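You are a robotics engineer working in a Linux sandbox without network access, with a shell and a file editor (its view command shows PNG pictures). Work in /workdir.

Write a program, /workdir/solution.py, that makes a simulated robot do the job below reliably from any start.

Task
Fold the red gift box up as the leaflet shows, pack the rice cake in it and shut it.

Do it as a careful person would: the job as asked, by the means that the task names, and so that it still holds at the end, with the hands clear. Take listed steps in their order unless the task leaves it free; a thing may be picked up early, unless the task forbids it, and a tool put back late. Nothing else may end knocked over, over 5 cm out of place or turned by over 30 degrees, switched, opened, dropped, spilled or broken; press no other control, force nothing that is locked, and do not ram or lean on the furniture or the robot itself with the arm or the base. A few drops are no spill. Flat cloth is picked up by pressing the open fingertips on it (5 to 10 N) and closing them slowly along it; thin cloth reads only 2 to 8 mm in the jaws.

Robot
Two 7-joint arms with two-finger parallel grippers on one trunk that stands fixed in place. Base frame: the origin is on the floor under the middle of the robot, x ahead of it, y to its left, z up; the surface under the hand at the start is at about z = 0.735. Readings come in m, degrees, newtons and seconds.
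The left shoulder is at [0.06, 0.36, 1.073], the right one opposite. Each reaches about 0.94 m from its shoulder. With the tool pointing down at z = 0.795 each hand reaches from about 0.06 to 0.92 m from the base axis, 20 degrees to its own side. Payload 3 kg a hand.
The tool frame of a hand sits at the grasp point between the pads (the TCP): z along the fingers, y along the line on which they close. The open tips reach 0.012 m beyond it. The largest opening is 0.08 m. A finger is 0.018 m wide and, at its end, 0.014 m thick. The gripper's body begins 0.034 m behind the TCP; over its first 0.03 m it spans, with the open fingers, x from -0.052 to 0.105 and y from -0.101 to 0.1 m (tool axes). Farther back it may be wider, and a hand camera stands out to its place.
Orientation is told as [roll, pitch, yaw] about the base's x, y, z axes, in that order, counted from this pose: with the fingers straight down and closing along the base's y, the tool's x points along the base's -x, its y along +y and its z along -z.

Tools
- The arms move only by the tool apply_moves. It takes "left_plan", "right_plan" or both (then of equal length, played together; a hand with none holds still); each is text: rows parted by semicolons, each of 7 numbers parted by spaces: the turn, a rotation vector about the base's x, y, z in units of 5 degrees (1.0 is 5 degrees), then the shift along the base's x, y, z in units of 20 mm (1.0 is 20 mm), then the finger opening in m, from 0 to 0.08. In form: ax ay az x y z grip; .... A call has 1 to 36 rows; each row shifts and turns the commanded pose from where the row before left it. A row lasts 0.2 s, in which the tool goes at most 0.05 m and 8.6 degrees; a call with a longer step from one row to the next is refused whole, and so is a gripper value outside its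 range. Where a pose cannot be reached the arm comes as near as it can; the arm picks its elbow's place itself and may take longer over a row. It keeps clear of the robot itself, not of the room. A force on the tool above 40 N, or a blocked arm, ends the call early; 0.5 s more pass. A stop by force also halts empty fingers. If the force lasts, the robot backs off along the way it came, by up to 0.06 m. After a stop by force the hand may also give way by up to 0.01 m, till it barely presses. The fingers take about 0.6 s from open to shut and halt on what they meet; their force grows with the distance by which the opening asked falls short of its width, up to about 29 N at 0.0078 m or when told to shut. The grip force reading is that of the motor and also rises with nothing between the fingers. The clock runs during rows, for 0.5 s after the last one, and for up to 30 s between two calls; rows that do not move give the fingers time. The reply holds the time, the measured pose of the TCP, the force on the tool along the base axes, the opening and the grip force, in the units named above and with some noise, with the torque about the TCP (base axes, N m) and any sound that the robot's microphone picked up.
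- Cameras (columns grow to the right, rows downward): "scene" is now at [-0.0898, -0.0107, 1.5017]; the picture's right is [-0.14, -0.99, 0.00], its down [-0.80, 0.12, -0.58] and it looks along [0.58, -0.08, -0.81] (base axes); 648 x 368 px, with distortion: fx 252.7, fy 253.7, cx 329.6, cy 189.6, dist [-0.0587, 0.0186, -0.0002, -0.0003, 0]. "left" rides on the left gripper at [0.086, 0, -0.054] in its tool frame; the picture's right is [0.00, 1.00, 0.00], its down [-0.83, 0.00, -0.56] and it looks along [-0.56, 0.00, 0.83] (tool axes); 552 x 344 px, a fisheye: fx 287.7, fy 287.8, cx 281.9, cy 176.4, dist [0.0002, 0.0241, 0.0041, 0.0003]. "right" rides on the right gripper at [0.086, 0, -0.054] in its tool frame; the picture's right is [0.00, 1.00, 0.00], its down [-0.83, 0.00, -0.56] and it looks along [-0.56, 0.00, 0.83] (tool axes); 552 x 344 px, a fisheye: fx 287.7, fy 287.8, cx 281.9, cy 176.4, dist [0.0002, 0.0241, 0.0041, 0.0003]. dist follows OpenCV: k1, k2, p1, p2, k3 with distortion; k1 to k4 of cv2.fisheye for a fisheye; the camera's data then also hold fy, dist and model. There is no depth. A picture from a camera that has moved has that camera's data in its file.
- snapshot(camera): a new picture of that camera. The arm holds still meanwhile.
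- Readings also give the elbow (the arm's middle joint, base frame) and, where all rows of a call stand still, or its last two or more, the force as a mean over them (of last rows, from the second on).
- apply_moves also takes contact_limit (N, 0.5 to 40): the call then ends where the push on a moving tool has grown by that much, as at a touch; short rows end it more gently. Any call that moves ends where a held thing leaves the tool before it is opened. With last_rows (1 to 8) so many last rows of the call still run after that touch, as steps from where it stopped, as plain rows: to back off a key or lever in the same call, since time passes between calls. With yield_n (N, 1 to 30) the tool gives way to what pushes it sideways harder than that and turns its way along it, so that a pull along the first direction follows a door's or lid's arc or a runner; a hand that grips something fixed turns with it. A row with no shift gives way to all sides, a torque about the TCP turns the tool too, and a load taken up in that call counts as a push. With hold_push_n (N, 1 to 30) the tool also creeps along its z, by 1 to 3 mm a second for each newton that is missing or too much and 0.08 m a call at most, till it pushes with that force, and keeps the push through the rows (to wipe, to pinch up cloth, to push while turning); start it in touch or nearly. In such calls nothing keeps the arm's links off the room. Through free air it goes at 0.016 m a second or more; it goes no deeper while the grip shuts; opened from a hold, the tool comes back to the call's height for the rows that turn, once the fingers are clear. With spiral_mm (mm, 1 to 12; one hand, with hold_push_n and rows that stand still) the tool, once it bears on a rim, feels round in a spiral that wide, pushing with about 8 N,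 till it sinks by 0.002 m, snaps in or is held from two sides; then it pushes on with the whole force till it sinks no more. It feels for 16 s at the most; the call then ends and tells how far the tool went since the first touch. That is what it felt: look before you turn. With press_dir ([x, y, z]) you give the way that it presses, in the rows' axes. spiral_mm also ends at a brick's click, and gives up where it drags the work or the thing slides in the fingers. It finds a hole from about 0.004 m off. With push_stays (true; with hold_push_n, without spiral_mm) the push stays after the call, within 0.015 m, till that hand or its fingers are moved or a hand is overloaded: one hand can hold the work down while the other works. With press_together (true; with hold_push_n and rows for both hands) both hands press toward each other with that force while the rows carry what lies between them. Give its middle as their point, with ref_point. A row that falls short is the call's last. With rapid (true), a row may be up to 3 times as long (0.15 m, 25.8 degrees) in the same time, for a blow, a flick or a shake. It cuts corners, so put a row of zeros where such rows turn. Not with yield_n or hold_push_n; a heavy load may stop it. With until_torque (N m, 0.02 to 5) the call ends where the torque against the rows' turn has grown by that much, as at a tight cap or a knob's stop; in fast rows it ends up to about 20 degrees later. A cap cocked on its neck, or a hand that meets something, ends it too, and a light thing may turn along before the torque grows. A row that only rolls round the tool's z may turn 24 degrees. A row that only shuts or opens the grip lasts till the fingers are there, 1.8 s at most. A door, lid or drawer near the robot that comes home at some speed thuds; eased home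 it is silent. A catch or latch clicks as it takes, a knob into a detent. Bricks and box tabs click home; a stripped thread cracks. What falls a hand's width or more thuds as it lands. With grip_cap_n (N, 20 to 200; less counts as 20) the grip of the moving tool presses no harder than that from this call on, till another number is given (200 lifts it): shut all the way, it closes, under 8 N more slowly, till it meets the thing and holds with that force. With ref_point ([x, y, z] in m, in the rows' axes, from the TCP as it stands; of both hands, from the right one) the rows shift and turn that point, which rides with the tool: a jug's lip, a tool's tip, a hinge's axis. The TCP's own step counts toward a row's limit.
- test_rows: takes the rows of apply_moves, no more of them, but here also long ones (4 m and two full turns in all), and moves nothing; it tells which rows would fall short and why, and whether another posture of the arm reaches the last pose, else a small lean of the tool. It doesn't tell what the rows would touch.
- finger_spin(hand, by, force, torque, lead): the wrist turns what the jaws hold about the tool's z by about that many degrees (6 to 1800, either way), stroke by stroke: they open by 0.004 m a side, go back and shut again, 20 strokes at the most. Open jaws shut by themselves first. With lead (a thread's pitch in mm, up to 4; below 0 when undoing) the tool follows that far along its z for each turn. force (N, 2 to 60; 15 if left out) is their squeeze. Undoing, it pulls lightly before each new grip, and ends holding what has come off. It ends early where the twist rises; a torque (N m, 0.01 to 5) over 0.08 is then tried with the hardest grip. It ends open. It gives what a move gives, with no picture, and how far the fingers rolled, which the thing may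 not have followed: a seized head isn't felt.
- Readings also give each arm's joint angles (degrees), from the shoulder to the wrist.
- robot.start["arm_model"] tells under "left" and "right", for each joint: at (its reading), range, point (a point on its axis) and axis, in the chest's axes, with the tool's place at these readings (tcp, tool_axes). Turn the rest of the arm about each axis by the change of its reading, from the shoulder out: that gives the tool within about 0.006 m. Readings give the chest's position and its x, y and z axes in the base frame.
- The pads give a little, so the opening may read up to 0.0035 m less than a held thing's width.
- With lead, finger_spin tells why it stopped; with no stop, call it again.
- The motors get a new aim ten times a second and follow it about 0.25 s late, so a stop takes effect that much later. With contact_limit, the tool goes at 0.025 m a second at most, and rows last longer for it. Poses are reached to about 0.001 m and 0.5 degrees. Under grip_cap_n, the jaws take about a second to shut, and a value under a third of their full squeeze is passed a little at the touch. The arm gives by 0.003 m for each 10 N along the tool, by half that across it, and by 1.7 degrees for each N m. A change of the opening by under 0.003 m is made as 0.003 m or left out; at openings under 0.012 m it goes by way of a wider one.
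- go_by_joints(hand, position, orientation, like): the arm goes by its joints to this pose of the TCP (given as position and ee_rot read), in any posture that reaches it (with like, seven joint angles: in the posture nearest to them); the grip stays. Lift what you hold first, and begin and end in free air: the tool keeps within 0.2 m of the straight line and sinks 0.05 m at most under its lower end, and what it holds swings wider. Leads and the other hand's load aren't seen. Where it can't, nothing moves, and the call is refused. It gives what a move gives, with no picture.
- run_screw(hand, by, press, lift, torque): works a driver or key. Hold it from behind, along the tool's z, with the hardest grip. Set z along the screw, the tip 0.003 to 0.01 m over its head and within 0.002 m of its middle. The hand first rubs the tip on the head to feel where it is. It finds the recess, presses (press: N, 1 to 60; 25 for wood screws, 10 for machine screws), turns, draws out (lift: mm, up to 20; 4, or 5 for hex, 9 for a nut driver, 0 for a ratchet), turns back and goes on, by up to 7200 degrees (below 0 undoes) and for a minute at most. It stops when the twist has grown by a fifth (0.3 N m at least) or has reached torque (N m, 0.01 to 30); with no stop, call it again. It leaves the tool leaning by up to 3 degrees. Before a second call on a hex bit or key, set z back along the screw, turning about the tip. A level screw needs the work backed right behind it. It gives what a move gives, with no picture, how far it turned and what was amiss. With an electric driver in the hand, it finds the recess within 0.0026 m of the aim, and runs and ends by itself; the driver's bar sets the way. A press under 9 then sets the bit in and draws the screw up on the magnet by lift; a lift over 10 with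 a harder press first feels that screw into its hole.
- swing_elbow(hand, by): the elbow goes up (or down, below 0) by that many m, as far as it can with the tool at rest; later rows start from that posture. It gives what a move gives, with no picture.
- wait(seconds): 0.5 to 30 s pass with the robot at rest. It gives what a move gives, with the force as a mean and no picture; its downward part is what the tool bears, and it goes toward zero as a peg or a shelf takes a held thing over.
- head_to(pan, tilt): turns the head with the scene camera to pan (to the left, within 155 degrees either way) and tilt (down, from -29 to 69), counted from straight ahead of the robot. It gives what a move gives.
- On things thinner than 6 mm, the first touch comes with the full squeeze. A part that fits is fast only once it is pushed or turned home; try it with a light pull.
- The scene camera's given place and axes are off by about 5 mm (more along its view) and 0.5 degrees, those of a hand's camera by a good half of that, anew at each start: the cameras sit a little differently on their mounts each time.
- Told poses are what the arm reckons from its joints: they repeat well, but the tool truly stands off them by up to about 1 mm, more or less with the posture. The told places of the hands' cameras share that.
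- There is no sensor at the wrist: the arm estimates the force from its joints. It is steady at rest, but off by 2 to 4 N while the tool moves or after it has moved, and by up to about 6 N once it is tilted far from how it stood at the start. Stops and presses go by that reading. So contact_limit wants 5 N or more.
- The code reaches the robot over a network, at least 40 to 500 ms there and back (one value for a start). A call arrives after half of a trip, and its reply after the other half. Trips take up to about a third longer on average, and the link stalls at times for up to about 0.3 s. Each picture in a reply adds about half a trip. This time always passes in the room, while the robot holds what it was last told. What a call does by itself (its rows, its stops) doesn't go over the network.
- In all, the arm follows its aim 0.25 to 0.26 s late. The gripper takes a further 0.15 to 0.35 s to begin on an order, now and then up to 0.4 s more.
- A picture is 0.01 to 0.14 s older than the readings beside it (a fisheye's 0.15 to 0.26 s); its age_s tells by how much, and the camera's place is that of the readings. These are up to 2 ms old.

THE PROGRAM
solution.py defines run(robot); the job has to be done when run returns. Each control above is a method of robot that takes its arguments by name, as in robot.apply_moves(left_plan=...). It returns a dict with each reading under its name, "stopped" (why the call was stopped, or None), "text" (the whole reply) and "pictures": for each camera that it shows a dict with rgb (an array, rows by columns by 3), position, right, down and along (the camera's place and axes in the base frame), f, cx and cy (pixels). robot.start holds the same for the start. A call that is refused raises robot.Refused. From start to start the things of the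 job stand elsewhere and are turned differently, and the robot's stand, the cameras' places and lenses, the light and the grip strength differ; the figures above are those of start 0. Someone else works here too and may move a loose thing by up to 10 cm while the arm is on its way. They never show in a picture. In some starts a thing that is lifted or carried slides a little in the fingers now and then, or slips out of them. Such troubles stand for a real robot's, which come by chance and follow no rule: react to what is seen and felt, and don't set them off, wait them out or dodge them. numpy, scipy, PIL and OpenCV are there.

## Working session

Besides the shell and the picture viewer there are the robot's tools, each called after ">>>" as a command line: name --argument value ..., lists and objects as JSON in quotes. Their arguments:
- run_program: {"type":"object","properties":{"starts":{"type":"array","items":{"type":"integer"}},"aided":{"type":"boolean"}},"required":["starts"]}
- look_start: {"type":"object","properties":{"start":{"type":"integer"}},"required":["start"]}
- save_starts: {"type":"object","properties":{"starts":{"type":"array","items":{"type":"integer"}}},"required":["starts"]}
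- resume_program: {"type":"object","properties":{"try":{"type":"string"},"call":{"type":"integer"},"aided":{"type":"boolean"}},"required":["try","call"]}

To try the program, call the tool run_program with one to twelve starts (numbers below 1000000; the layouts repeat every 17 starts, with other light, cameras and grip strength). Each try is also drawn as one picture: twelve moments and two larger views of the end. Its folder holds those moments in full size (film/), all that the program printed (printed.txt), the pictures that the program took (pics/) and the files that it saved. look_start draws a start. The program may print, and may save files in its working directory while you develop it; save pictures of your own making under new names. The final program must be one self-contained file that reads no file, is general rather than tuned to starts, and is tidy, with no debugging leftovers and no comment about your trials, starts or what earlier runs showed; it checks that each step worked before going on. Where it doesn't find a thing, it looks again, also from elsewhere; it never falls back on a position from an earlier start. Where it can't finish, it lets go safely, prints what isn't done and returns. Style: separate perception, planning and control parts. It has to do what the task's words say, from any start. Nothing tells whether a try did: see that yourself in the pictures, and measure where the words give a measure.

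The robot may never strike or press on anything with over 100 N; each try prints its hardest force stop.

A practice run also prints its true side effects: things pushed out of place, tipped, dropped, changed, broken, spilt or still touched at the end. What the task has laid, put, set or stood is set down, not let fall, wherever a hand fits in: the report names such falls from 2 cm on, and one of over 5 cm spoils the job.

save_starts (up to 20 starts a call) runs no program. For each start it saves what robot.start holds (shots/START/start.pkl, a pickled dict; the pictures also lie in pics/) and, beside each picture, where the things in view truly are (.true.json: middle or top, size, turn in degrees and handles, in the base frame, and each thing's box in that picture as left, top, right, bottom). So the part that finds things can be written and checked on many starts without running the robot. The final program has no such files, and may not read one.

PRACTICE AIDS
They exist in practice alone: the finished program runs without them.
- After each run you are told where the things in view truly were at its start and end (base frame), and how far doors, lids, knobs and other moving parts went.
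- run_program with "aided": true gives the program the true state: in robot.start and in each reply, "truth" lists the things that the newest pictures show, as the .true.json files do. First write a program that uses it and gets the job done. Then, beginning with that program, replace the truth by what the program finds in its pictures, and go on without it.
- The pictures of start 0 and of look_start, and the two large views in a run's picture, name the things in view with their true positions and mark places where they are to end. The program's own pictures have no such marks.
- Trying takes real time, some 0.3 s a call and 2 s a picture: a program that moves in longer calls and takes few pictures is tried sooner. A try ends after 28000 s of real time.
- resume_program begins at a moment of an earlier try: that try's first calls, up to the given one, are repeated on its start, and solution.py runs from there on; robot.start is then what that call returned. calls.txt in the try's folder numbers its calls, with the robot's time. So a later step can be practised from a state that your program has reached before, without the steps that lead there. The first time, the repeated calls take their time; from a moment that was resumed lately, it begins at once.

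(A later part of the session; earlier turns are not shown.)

View /workdir/dev/a.png

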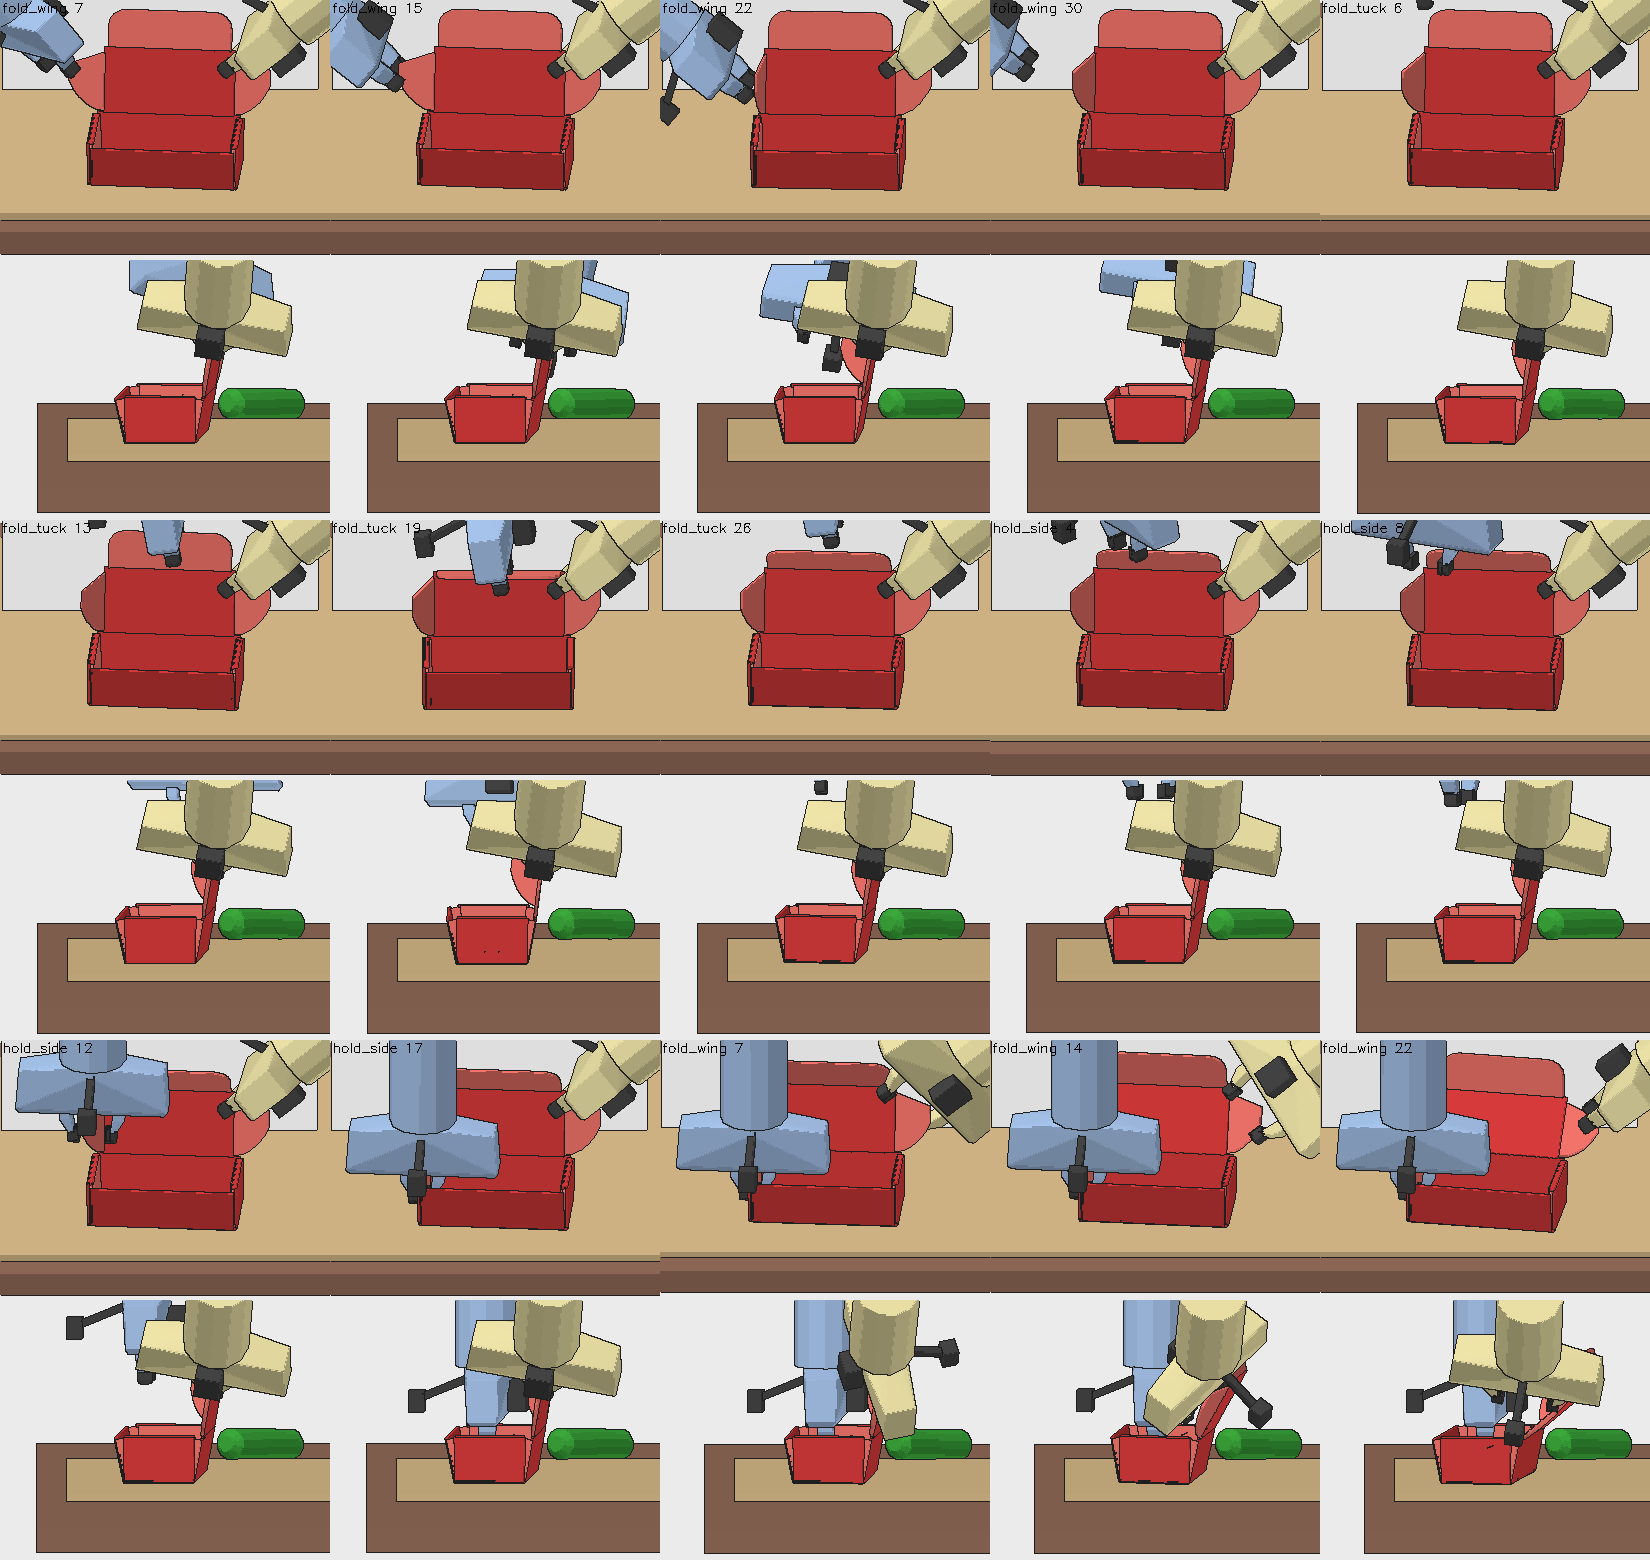

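```bash
cd /workdir; ls -la . dev src runs | head -120
```

```text
.:
total 64
drwxr-xr-x  8 agent agent  4096 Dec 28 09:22 .
drwxr-xr-x 22 root  root   4096 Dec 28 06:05 ..
drwxr-xr-x  2 agent agent  4096 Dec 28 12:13 dev
drwxr-xr-x  2 agent agent  4096 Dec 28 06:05 pics
drwxr-xr-x 35 agent agent  4096 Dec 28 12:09 runs
drwxr-xr-x 19 agent agent  4096 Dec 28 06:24 shots
-rw-r--r--  1 agent agent 21394 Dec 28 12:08 solution.py
drwxr-xr-x  2 agent agent  4096 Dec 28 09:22 src
drwxr-xr-x  3 agent agent  4096 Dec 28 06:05 start0

dev:
total 8148
drwxr-xr-x 2 agent agent    4096 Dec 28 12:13 .
drwxr-xr-x 8 agent agent    4096 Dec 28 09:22 ..
-rw-r--r-- 1 agent agent  416895 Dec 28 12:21 a.png
-rw-r--r-- 1 agent agent 2208461 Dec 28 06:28 b.png
-rwxr-xr-x 1 agent agent     122 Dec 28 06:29 b.sh
-rw-r--r-- 1 agent agent     502 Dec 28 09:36 build.py
-rw-r--r-- 1 agent agent    8552 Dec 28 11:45 c_plan_old.py
-rw-r--r-- 1 agent agent     654 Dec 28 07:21 e10.py
-rw-r--r-- 1 agent agent    1433 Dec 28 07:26 e11.py
-rw-r--r-- 1 agent agent    1180 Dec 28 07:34 e12.py
-rw-r--r-- 1 agent agent    1272 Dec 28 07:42 e13.py
-rw-r--r-- 1 agent agent     752 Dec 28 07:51 e14.py
-rw-r--r-- 1 agent agent     673 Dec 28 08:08 e15.py
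-rw-r--r-- 1 agent agent     574 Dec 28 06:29 e2.py
-rw-r--r-- 1 agent agent     834 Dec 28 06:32 e3.py
-rw-r--r-- 1 agent agent     691 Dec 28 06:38 e4.py
-rw-r--r-- 1 agent agent    1039 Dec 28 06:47 e5.py
-rw-r--r-- 1 agent agent     411 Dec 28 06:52 e6.py
-rw-r--r-- 1 agent agent    1344 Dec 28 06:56 e7.py
-rw-r--r-- 1 agent agent    1388 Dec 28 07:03 e8.py
-rw-r--r-- 1 agent agent     976 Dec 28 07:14 e9.py
-rw-r--r-- 1 agent agent     275 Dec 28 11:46 go.py
-rw-r--r-- 1 agent agent    1561 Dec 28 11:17 k1.py
-rw-r--r-- 1 agent agent     579 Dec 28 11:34 k2.py
-rw-r--r-- 1 agent agent    1824 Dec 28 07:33 kin.py
-rw-r--r-- 1 agent agent    5033 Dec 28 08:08 lib.py
-rw-r--r-- 1 agent agent   19371 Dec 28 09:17 log.jsonl
-rw-r--r-- 1 agent agent 1824470 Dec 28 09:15 m1.png
-rw-r--r-- 1 agent agent 2787365 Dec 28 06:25 m2.png
-rw-r--r-- 1 agent agent   18442 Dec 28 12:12 model.py
-rw-r--r-- 1 agent agent     687 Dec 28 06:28 mont.py
-rw-r--r-- 1 agent agent     267 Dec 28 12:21 o1.py
-rw-r--r-- 1 agent agent     630 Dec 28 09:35 o2.py
-rw-r--r-- 1 agent agent    3918 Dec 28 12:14 off.py
-rw-r--r-- 1 agent agent    2842 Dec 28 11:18 p1.py
-rw-r--r-- 1 agent agent    6939 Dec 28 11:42 p2.py
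-rw-r--r-- 1 agent agent     463 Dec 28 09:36 r1.py
-rw-r--r-- 1 agent agent    1589 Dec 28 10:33 r2.py
-rw-r--r-- 1 agent agent    1512 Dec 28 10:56 r3.py
-rw-r--r-- 1 agent agent     939 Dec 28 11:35 r4.py
-rw-r--r-- 1 agent agent    1701 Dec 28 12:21 r5.py
-rw-r--r-- 1 agent agent    1486 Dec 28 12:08 r6.py
-rw-r--r-- 1 agent agent    3239 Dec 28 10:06 real.py
-rw-r--r-- 1 agent agent    1737 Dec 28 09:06 rect.py
-rw-r--r-- 1 agent agent    1933 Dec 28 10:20 s1.py
-rw-r--r-- 1 agent agent    1079 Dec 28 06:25 t1.py
-rw-r--r-- 1 agent agent     792 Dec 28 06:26 t2.py
-rw-r--r-- 1 agent agent    1100 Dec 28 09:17 t3.py
-rw-r--r-- 1 agent agent  866783 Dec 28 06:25 z.png

runs:
total 140
drwxr-xr-x 35 agent agent 4096 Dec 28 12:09 .
drwxr-xr-x  8 agent agent 4096 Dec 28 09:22 ..
drwxr-xr-x  3 agent agent 4096 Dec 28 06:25 002_start1
drwxr-xr-x  4 agent agent 4096 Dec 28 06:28 003_start1
drwxr-xr-x  4 agent agent 4096 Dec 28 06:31 004_start1
drwxr-xr-x  4 agent agent 4096 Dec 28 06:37 005_start2
drwxr-xr-x  4 agent agent 4096 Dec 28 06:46 006_start2
drwxr-xr-x  4 agent agent 4096 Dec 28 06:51 007_start2
drwxr-xr-x  3 agent agent 4096 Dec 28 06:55 008_start2
drwxr-xr-x  4 agent agent 4096 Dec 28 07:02 009_start1
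drwxr-xr-x  4 agent agent 4096 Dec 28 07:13 010_start1
drwxr-xr-x  4 agent agent 4096 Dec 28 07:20 011_start1
drwxr-xr-x  4 agent agent 4096 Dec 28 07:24 012_start1
drwxr-xr-x  4 agent agent 4096 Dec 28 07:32 013_start1
drwxr-xr-x  4 agent agent 4096 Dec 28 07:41 014_start16
drwxr-xr-x  4 agent agent 4096 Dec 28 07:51 015_start16
drwxr-xr-x  4 agent agent 4096 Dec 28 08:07 016_start16
drwxr-xr-x  4 agent agent 4096 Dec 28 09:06 017_start16
drwxr-xr-x  4 agent agent 4096 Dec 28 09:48 018_start1
drwxr-xr-x  4 agent agent 4096 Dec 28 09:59 019_start1
drwxr-xr-x  4 agent agent 4096 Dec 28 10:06 020_start1
drwxr-xr-x  4 agent agent 4096 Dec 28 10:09 021_start1
drwxr-xr-x  4 agent agent 4096 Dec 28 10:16 022_start1
drwxr-xr-x  4 agent agent 4096 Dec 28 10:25 023_start1
drwxr-xr-x  4 agent agent 4096 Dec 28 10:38 024_start1
drwxr-xr-x  4 agent agent 4096 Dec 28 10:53 025_start1
drwxr-xr-x  3 agent agent 4096 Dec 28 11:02 026_start1
drwxr-xr-x  4 agent agent 4096 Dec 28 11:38 027_start0
drwxr-xr-x  4 agent agent 4096 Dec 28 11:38 027_start2
drwxr-xr-x  4 agent agent 4096 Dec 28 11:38 027_start7
drwxr-xr-x  4 agent agent 4096 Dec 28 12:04 028_start1
drwxr-xr-x  4 agent agent 4096 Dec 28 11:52 028_start16
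drwxr-xr-x  4 agent agent 4096 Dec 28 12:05 028_start2
drwxr-xr-x  4 agent agent 4096 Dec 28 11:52 028_start6
drwxr-xr-x  4 agent agent 4096 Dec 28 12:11 029_start16

src:
total 32
drwxr-xr-x 2 agent agent  4096 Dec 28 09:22 .
drwxr-xr-x 8 agent agent  4096 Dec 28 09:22 ..
-rw-r--r-- 1 agent agent  6057 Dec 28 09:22 a_control.py
-rw-r--r-- 1 agent agent 13072 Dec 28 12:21 c_plan.py
```

```bash
cd /workdir; cat src/a_control.py; cat src/c_plan.py
```

```text
"""Fold the gift box as its leaflet shows, pack the rice cake and shut the lid.

Lengths are in mm and angles in degrees unless they go to the robot. Work is planned in the box
frame: origin on the board under the middle of the box floor, u toward the lid, v to the left, z up.
"""
from collections import namedtuple

import cv2
import numpy as np
from scipy import ndimage, optimize
from scipy.spatial.transform import Rotation

HANDS = ("left", "right")
FINGERS_DOWN = np.diag([-1.0, 1.0, -1.0])
TIP = 12.2  # how far the fingertips reach beyond the TCP

Pose = namedtuple("Pose", "point axes gap")


class Trouble(Exception):
    """A step did not go as planned."""


def turn(axis, angle):
    return Rotation.from_euler(axis, angle, degrees=True).as_matrix()


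def cos_sin(angle):
    return np.cos(np.radians(angle)), np.sin(np.radians(angle))


def angle_between(axes, other):
    return np.degrees(np.arccos(np.clip((np.trace(axes @ other.T) - 1) / 2, -1, 1)))


class Frame:
    """A level frame on the board. Mirrored, it swaps left and right, hands included."""

    def __init__(self, origin, yaw, side=1):
        self.origin, self.yaw, self.side = np.array(origin, float), yaw, side
        self.flip = np.diag([1.0, side, 1.0])
        self.axes = turn("z", yaw) @ self.flip

    def mirrored(self, side=-1):
        return Frame(self.origin, self.yaw, self.side * side)

    def moved(self, u=0.0, v=0.0, z=0.0, yaw=0.0):
        return Frame(self.to_base((u, v, z)), self.yaw + self.side * yaw, self.side)

    def to_base(self, points):
        return np.asarray(points, float) @ self.axes.T + self.origin

    def from_base(self, points):
        return (np.asarray(points, float) - self.origin) @ self.axes

    def hand(self, name):
        return name if self.side > 0 else HANDS[name == "left"]

    def pose_to_base(self, pose):
        return Pose(self.to_base(pose.point), self.axes @ pose.axes @ self.flip, pose.gap)

    def pose_from_base(self, pose):
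        return Pose(self.from_base(pose.point), self.axes.T @ pose.axes @ self.flip, pose.gap)


# ---------------------------------------------------------------------------------------------
# Control
# ---------------------------------------------------------------------------------------------

FAST, BRISK, FOLD, SLOW = 45, 22, 10, 4  # mm a row
ROW_TURN, CALL_ROWS = 8.3, 36


def beat(step=FAST, rows=1, **ways):
    """One stretch that both hands play together; each way is a pose or a list of poses."""
    return step, rows, {hand: [way] if isinstance(way, Pose) else list(way) for hand, way in ways.items()}


def blend(start, end, share):
    swing = Rotation.from_matrix(end.axes @ start.axes.T).as_rotvec()
    return Pose(start.point + share * (end.point - start.point),
                Rotation.from_rotvec(share * swing).as_matrix() @ start.axes, end.gap)


def rows_along(way, step):
    """How many rows it takes to reach each pose of a way from its first."""
    legs = [max(np.linalg.norm(b.point - a.point) / step, angle_between(a.axes, b.axes) / ROW_TURN, 1e-6)
            for a, b in zip(way, way[1:])]
    return np.concatenate([[0], np.cumsum(legs)])


def sample(way, marks, count):
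    poses = []
    for mark in np.linspace(0, marks[-1], count + 1)[1:]:
        leg = min(np.searchsorted(marks, mark - 1e-9), len(way) - 1)
        poses.append(blend(way[leg - 1], way[leg], (mark - marks[leg - 1]) / (marks[leg] - marks[leg - 1])))
    return poses


def row_text(start, end):
    swing = Rotation.from_matrix(end.axes @ start.axes.T).as_rotvec(degrees=True)
    numbers = [*swing / 5, *(end.point - start.point) / 20, end.gap / 1000]
    return " ".join(f"{number:.5f}" for number in numbers)


class Arms:
    """Plays planned beats on the robot and keeps track of where both hands were sent."""

    def __init__(self, robot):
        self.robot, self.reply = robot, robot.start
        self.aim = {hand: self.measured(hand) for hand in HANDS}

    def measured(self, hand):
        axes = Rotation.from_euler("xyz", self.reply[hand + "_ee_rot"], degrees=True).as_matrix() @ FINGERS_DOWN
        gap = float(np.clip(self.reply[hand + "_finger_gap"] * 1000, 0, 80))
        return Pose(np.array(self.reply[hand + "_position"]) * 1000, axes, gap)

    def aimed(self, frame, hand):
        return frame.pose_from_base(self.aim[frame.hand(hand)])

    def felt(self, frame, hand):
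        return frame.pose_from_base(self.measured(frame.hand(hand)))

    def tracks(self, frame, beats):
        """The pose of each hand after every row, beginning with the present one."""
        tracks = {hand: [self.aim[hand]] for hand in HANDS}
        for step, least, ways in beats:
            ways = {frame.hand(hand): [tracks[frame.hand(hand)][-1]] + [frame.pose_to_base(pose) for pose in way]
                    for hand, way in ways.items()}
            marks = {hand: rows_along(way, step) for hand, way in ways.items()}
            count = max([least] + [int(np.ceil(mark[-1] - 0.01)) for mark in marks.values()])
            for hand, track in tracks.items():
                track += sample(ways[hand], marks[hand], count) if hand in ways else [track[-1]] * count
        return tracks

    def play(self, frame, beats, **options):
        tracks = self.tracks(frame, beats)
        for first in range(0, len(tracks["left"]) - 1, CALL_ROWS):
            parts = {hand: track[first:first + CALL_ROWS + 1] for hand, track in tracks.items()}
            moving = [hand for hand, part in parts.items() if part[-1] is not part[0]] or HANDS
            plans = {hand + "_plan": ";".join(map(row_text, parts[hand], parts[hand][1:])) for hand in moving}
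            self.reply = self.robot.apply_moves(**plans, **options)
            self.aim = {hand: part[-1] for hand, part in parts.items()}
            if self.reply["stopped"] or "out of reach" in self.reply["text"]:
                self.aim = {hand: self.measured(hand)._replace(gap=self.aim[hand].gap) for hand in HANDS}
                raise Trouble(self.reply["stopped"] or "a hand fell short")


# ---------------------------------------------------------------------------------------------
# Planning
# ---------------------------------------------------------------------------------------------

CARD = 2.8
HALF_WIDTH, HALF_LENGTH, WALL = 46.5, 98.3, 59.0
FRONT, BACK = (-HALF_WIDTH, CARD / 2), (HALF_WIDTH, CARD / 2)  # (u, z) of the two long creases


def attitude(yaw=0.0, back=0.0, side=0.0):
    """Tool axes. At yaw 0 the jaws close along v with the camera in front; the wrist leans to +u by back, to +v by side."""
    return turn("y", back) @ turn("x", -side) @ turn("z", yaw) @ FINGERS_DOWN


def put(spot, point, axes, gap):
    """The pose that brings a spot of the tool to a point."""
    return Pose(np.asarray(point, float) - axes @ np.asarray(spot, float), axes, gap)


def pad(finger, point, axes, gap):
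    """The end of the pad of the finger on the tool's +y (1) or -y (-1) side is at the point."""
    return put((0, finger * gap / 2, TIP), point, axes, gap)


def tips(point, axes, gap):
    """The fingertips stand on the point, with their lowest corner at its height."""
    corners = np.array([(x, y, z) for x, z in ((-9, 8.5), (-5.5, TIP), (5.5, TIP), (9, 8.5))
                        for y in (-gap / 2 - 13, gap / 2 + 13)])
    pose = put((0, 0, TIP), point, axes, gap)
    return shifted(pose, z=point[2] - (corners @ axes[2] + pose.point[2]).min())


def shifted(pose, u=0.0, v=0.0, z=0.0):
    return pose._replace(point=pose.point + (u, v, z))


def drawn_back(pose, distance):
    return pose._replace(point=pose.point - distance * pose.axes[:, 2])


def at_height(pose, z):
    return shifted(pose, z=z - pose.point[2])


def about(crease, radius, elevation, v):
    """A point at that radius from a long crease; elevation counts from +u."""
    c, s = cos_sin(elevation)
    return np.array([crease[0] + radius * c, v, crease[1] + radius * s])


def steps(start, end, size=12):
    return np.linspace(start, end, int(np.ceil(abs(end - start) / size)) + 1)


def slide_forward(distance):
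    """Both hands push the far edges of the lid wings."""
    def pushers(u, z):
        return dict(left=tips((u, 110, z), attitude(-90, back=-12), 4), right=tips((u, -110, z), attitude(90, back=-12), 4))
    touch = 197
    return [beat(**pushers(touch + 6, 60)), beat(BRISK, **pushers(touch + 6, 8)), beat(SLOW, **pushers(touch + 6, -0.6)),
            beat(7, **pushers(touch - distance, -0.6)), beat(BRISK, **pushers(touch - distance + 4, 20))]


def swung(pose, pivot, axis, angle):
    """The pose after a turn about a line through the pivot."""
    swing = turn(axis, angle)
    return Pose(swing @ (pose.point - pivot) + pivot, swing @ pose.axes, pose.gap)


def wall_grip(angle, v, gap=0, reach=40):
    """Jaws astride the front wall, which stands at that angle from flat."""
    return Pose(about(FRONT, reach, 180 - angle, v), attitude(-90, back=angle - 90), gap)


def front_scoop(u, z, back=-26, side=0):
    return pad(-1, (u, 18, z), attitude(-90, back, side), 24)


def floor_holder(u, z):
    return tips((u, -95, z), attitude(back=30), 76)


def scoop_arc(crease, radius, end):
    start = [front_scoop(-104, -3), front_scoop(-100, 0, -28), front_scoop(-97, 5, -32)]
    arc = [front_scoop(*about(crease, radius, 180 - a, 0)[::2], -32, np.interp(a, (25, 90), (0, 18))) for a in steps(600 / radius, end)]
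    return start, arc


def ease_back_crease(now):
    """With the back wall held down, lifting the front edge off the board's step leaves the lid standing clear of the board."""
    start, arc = scoop_arc(BACK, 142, 52)
    down = [shifted(pose, u=-3) for pose in arc[::-1]] + [front_scoop(-110, -3)]
    return [beat(left=at_height(now["left"], 70), right=[at_height(now["right"], 60), tips((120, -130, 50), attitude(45, back=15), 76)]),
            beat(left=front_scoop(-112, 40), right=floor_holder(70, 30)),
            beat(BRISK, left=front_scoop(-112, 6), right=floor_holder(70, 6)),
            beat(SLOW, left=front_scoop(-112, -3), right=floor_holder(70, -2)),
            beat(SLOW, left=start), beat(BRISK, left=arc), beat(BRISK, left=down),
            beat(BRISK, right=[floor_holder(70, 22), floor_holder(12, 22), floor_holder(12, 6)]), beat(SLOW, right=floor_holder(12, -4.5))]


def fold_front_wall():
    start, arc = scoop_arc(FRONT, 50, 132)
    return [beat(SLOW, left=start), beat(FOLD, left=arc), beat(rows=2),
            beat(BRISK, left=arc[::-1][:7] + [front_scoop(-90, 66, -32, 10)])]


def fold_back_wall():
    def holder(z):
        return tips((-4, 166, z), attitude(-90, side=24), 46)

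    def pusher(radius, elevation):
        return put((9, 0, TIP), about(BACK, radius, elevation, 20), attitude(back=18), 76)
    arc = [pusher(196, 9)] + [pusher(182, a) for a in steps(20, 140)]
    return [beat(left=[shifted(holder(90), u=-60, v=-30), holder(40)]), beat(BRISK, left=holder(6)), beat(SLOW, left=holder(-2)),
            beat(right=[floor_holder(12, 30), shifted(pusher(208, 22), u=-90, v=-60, z=40), shifted(pusher(208, 22), z=25)]),
            beat(BRISK, right=pusher(208, 9)),
            beat(FOLD, right=arc[:2]), beat(30, right=arc[2:]), beat(rows=2),
            beat(right=arc[::-1][:6] + [pusher(228, 72)])]


def take_front_wall(now, angle, v):
    grip = wall_grip(angle, v, 30, reach=32)
    return [beat(left=[at_height(now["left"], 100), drawn_back(grip, 70)], right=tips((60, -220, 200), attitude(), 76)),
            beat(BRISK, left=grip), beat(left=grip._replace(gap=0))]


def ear_point(end, wall, fold, along, up):
    """A point of the right ear of the front (-1) or back (1) wall: along from its hinge, up from the wall's foot."""
    (cw, sw), (cf, sf) = cos_sin(wall), cos_sin(fold)
    return np.array([end * (HALF_WIDTH + up * cw - along * sf * sw), -95 - along * cf, CARD / 2 + up * sw + along * sf * cw])


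def fold_ear(end, wall):
    """The pad of the outer finger meets the free edge of the front (-1) or back (1) ear aslant and sweeps it round."""
    slant = 45 if end > 0 else 35
    axes = attitude(end * slant, back=-10 if end > 0 else 0, side=-6)

    def pusher(fold):
        along, up = np.interp(fold, (45, 90), (40, 32)), np.interp(fold, (45, 90), (30, 24))
        return pad(-1, ear_point(end, wall, fold, along, up) - (0, 0, 9), axes, 40)
    c, s = cos_sin(slant)
    start = shifted(pusher(0), u=end * 12 * s, v=-12 * c)
    arc = [pusher(fold) for fold in steps(0, 120, 15)]
    return [beat(right=at_height(start, 95)), beat(BRISK, right=start), beat(FOLD, right=arc), beat(),
            beat(BRISK, right=arc[::-1][:5] + [shifted(arc[3], u=end * 4, v=-4)]), beat(right=at_height(arc[3], 95))]


def carry(now, u, v, yaw):
    return [beat(BRISK, left=shifted(swung(now["left"], np.zeros(3), "z", yaw), u, v))]


def beside(radius, elevation, inward=0.0, z=CARD / 2):
    """A point at that radius from a line along the right side; elevation counts from outward."""
    c, s = cos_sin(elevation)
    return np.array([0, -HALF_LENGTH + inward - radius * c, z + radius * s])


def raise_side(now, pivot, tilt):
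    """The left hand tips the box about a line at v = pivot, so that the right one gets a pad under the side flap and folds it up."""
    def scoop(point):
        return pad(-1, point, attitude(side=-27), 44)
    tipped = swung(now["left"], np.array([0, pivot, 0]), "x", -tilt)
    arc = [scoop(beside(np.interp(a, (20, 90), (112, 100)), a)) for a in steps(16, 104)]
    return [beat(right=[at_height(now["right"], 100), scoop((0, -240, 70))]), beat(BRISK, left=tipped, right=scoop((0, -238, 12))),
            beat(FOLD, right=scoop((0, -217, 14))), beat(FOLD, left=now["left"], right=arc[0]), beat(BRISK, right=arc), beat(),
            beat(BRISK, right=arc[::-1][:5] + [scoop(beside(135, 45))])]


def let_go_front(now):
    opened = now["left"]._replace(gap=30)
    return [beat(left=opened), beat(left=[drawn_back(opened, 50), tips((-20, 230, 170), attitude(-45), 40)])]


def lid_grip(wall, gap):
    """The left jaws astride the left edge of the lid, which stands in line with the back wall."""
    return Pose(about(BACK, 129, wall, 80), attitude(90, back=90 - wall, side=50), gap)


def take_lid(now, wall):
    grip = lid_grip(wall, 50)
    return [beat(left=[at_height(now["left"], 190), drawn_back(grip, 70)]), beat(BRISK, left=grip), beat(left=grip._replace(gap=0))]


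def set_gap(now, hand, gap):
    return [beat(**{hand: now[hand]._replace(gap=gap)})]


def retake_lid(wall):
    return [beat(FOLD, left=lid_grip(wall, 30)), beat(left=lid_grip(wall, 0))]


def swing_lid(now, angle):
    return [beat(FOLD, left=[swung(now["left"], about(BACK, 0, 0, 0), "y", -a) for a in steps(0, angle)[1:]])]


def let_go_lid(now):
    opened = now["left"]._replace(gap=40)
    return [beat(left=opened), beat(left=drawn_back(opened, 70))]


def palm(u, v, z, lean=10, back=-23):
    """The inner edge of the right palm, where it meets the back of the rear finger, is at the point."""
    return put((-20, -25, -34), (u, v, z), attitude(90, back=back, side=-lean), 0)


def bar_side(now):
    """The palm lays the side flap over while the fingers right the front wall; the wall top then locks both ears.

    The hand leans toward the robot until it is down, or the wall's edge would jam on the finger's sloping back.
    """
    rise = [palm(-88, v, z, 14, 0) for v, z in ((-230, 58), (-204, 58), (-184, 76), (-160, 88), (-125, 88))]
    return [beat(right=[at_height(now["right"], 130), at_height(rise[0], 80)]), beat(BRISK, right=rise), beat(BRISK, right=palm(-98, -100, 86)),
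            beat(FOLD, right=palm(-98, -77, 86)), beat(FOLD, right=palm(-48, -75, 89)), beat(FOLD, right=palm(-47, -72, 69, 5)),
            beat(SLOW, right=[palm(-44, -70, 65, 2, -10), palm(-43, -68, 62, 0, 0), palm(-43, -64, 56, 0, 0)]), beat()]


def lift_bar(now):
    return [beat(FOLD, right=shifted(now["right"], u=-12, z=3)), beat(BRISK, right=[palm(-64, -90, 100, 8, 0), palm(-75, -170, 130, 8, 0)])]


ROLL_U = -15


def side_jaws(inward, z, side, gap):
    return put((0, 0, TIP), beside(0, 0, inward, z) + (ROLL_U, 0, 0), attitude(side=side), gap)


def roll_side(now):
    """The back of the inner finger rolls the flap over the ears, until the jaws stand astride the double wall."""
    def pusher(point):
        return put((0, 32 + 13, TIP), point + (ROLL_U, 0, 0), attitude(side=-15), 64)
    rise = [pusher(beside(104, a)) for a in steps(26, 88)]
    over = [pusher(beside(np.interp(a, (90, 180), (44, 50)), a, 3.4, 62)) for a in steps(100, 180, 20)]
    return [beat(right=[shifted(rise[0], v=-30, z=90), shifted(rise[0], v=-25)]), beat(BRISK, right=rise), beat(FOLD, right=over),
            beat(right=side_jaws(15, 47, -13, 48), rows=3), beat(FOLD, right=[side_jaws(17, 38, -10, 48), side_jaws(14, 22, 0, 48)])]


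def latch_side():
    """The jaws bring the tab over its slot without clamping it, and the palm presses it home."""
    return [beat(FOLD, right=side_jaws(3.4, 21, 0, 24), rows=3), beat(right=side_jaws(3.4, 21, 0, 8.5)),
            beat(3, right=side_jaws(3.4, 13, 0, 8.5)), beat(), beat(right=side_jaws(3.4, 17, 0, 8.5))]


def leave_side(now):
    opened = now["right"]._replace(gap=30)
    return [beat(right=opened), beat(right=at_height(opened, 120))]


LID, TUCK = 89.8, 52.0


def on_lid(wall, lid, along, depth, v):
    """A point along the lid from its hinge and at a depth in front of its inner face; lid counts from +u."""
    c, s = cos_sin(lid)
    return about(BACK, WALL, wall, v) + (along * c - depth * s, 0, along * s + depth * c)


def fold_wing(wall, lid, come_in):
    """The rear finger, reaching in from the side, sweeps the right wing round."""
    def pusher(depth, v):
        return put((-7, -30, TIP), on_lid(wall, lid, 54, depth, v), attitude(90, back=90 - lid, side=-52), 60)
    start = pusher(-25, -124)
    arc = [pusher(*spot) for spot in ((-3, -124), (18, -118), (32, -105), (40, -90), (42, -71))]
    way_in = [beat(right=drawn_back(start, 50))] if come_in else []
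    return way_in + [beat(BRISK, right=start), beat(FOLD, right=arc), beat(), beat(BRISK, right=[arc[3], pusher(36, -125)]),
                     beat(right=drawn_back(pusher(36, -125), 50))]


def fold_tuck(wall, lid):
    """The rear finger of the left hand, coming from above, sweeps the tuck flap forward and down."""
    def pusher(fold):
        c, s = cos_sin(fold)
        radius = np.interp(fold, (0, 90, 120), (34, 42, 44))
        return pad(1, on_lid(wall, lid, LID + radius * c, radius * s, -10), attitude(-90, side=10), 50)
    start = pusher(-30)
    arc = [pusher(fold) for fold in steps(0, 115, 15)]
    return [beat(left=[shifted(start, v=150, z=50), shifted(start, z=50)]), beat(BRISK, left=start), beat(FOLD, left=arc), beat(),
            beat(BRISK, left=arc[::-1][:5]), beat(left=shifted(arc[4], u=10, z=50))]


def hold_side(now):
    """The right jaws clamp the double wall."""
    return [beat(right=[shifted(side_jaws(3.4, 190, 0, 36), u=-40), side_jaws(3.4, 70, 0, 36)]), beat(BRISK, right=side_jaws(3.4, 22, 0, 36)),
            beat(right=side_jaws(3.4, 22, 0, 0))]
```

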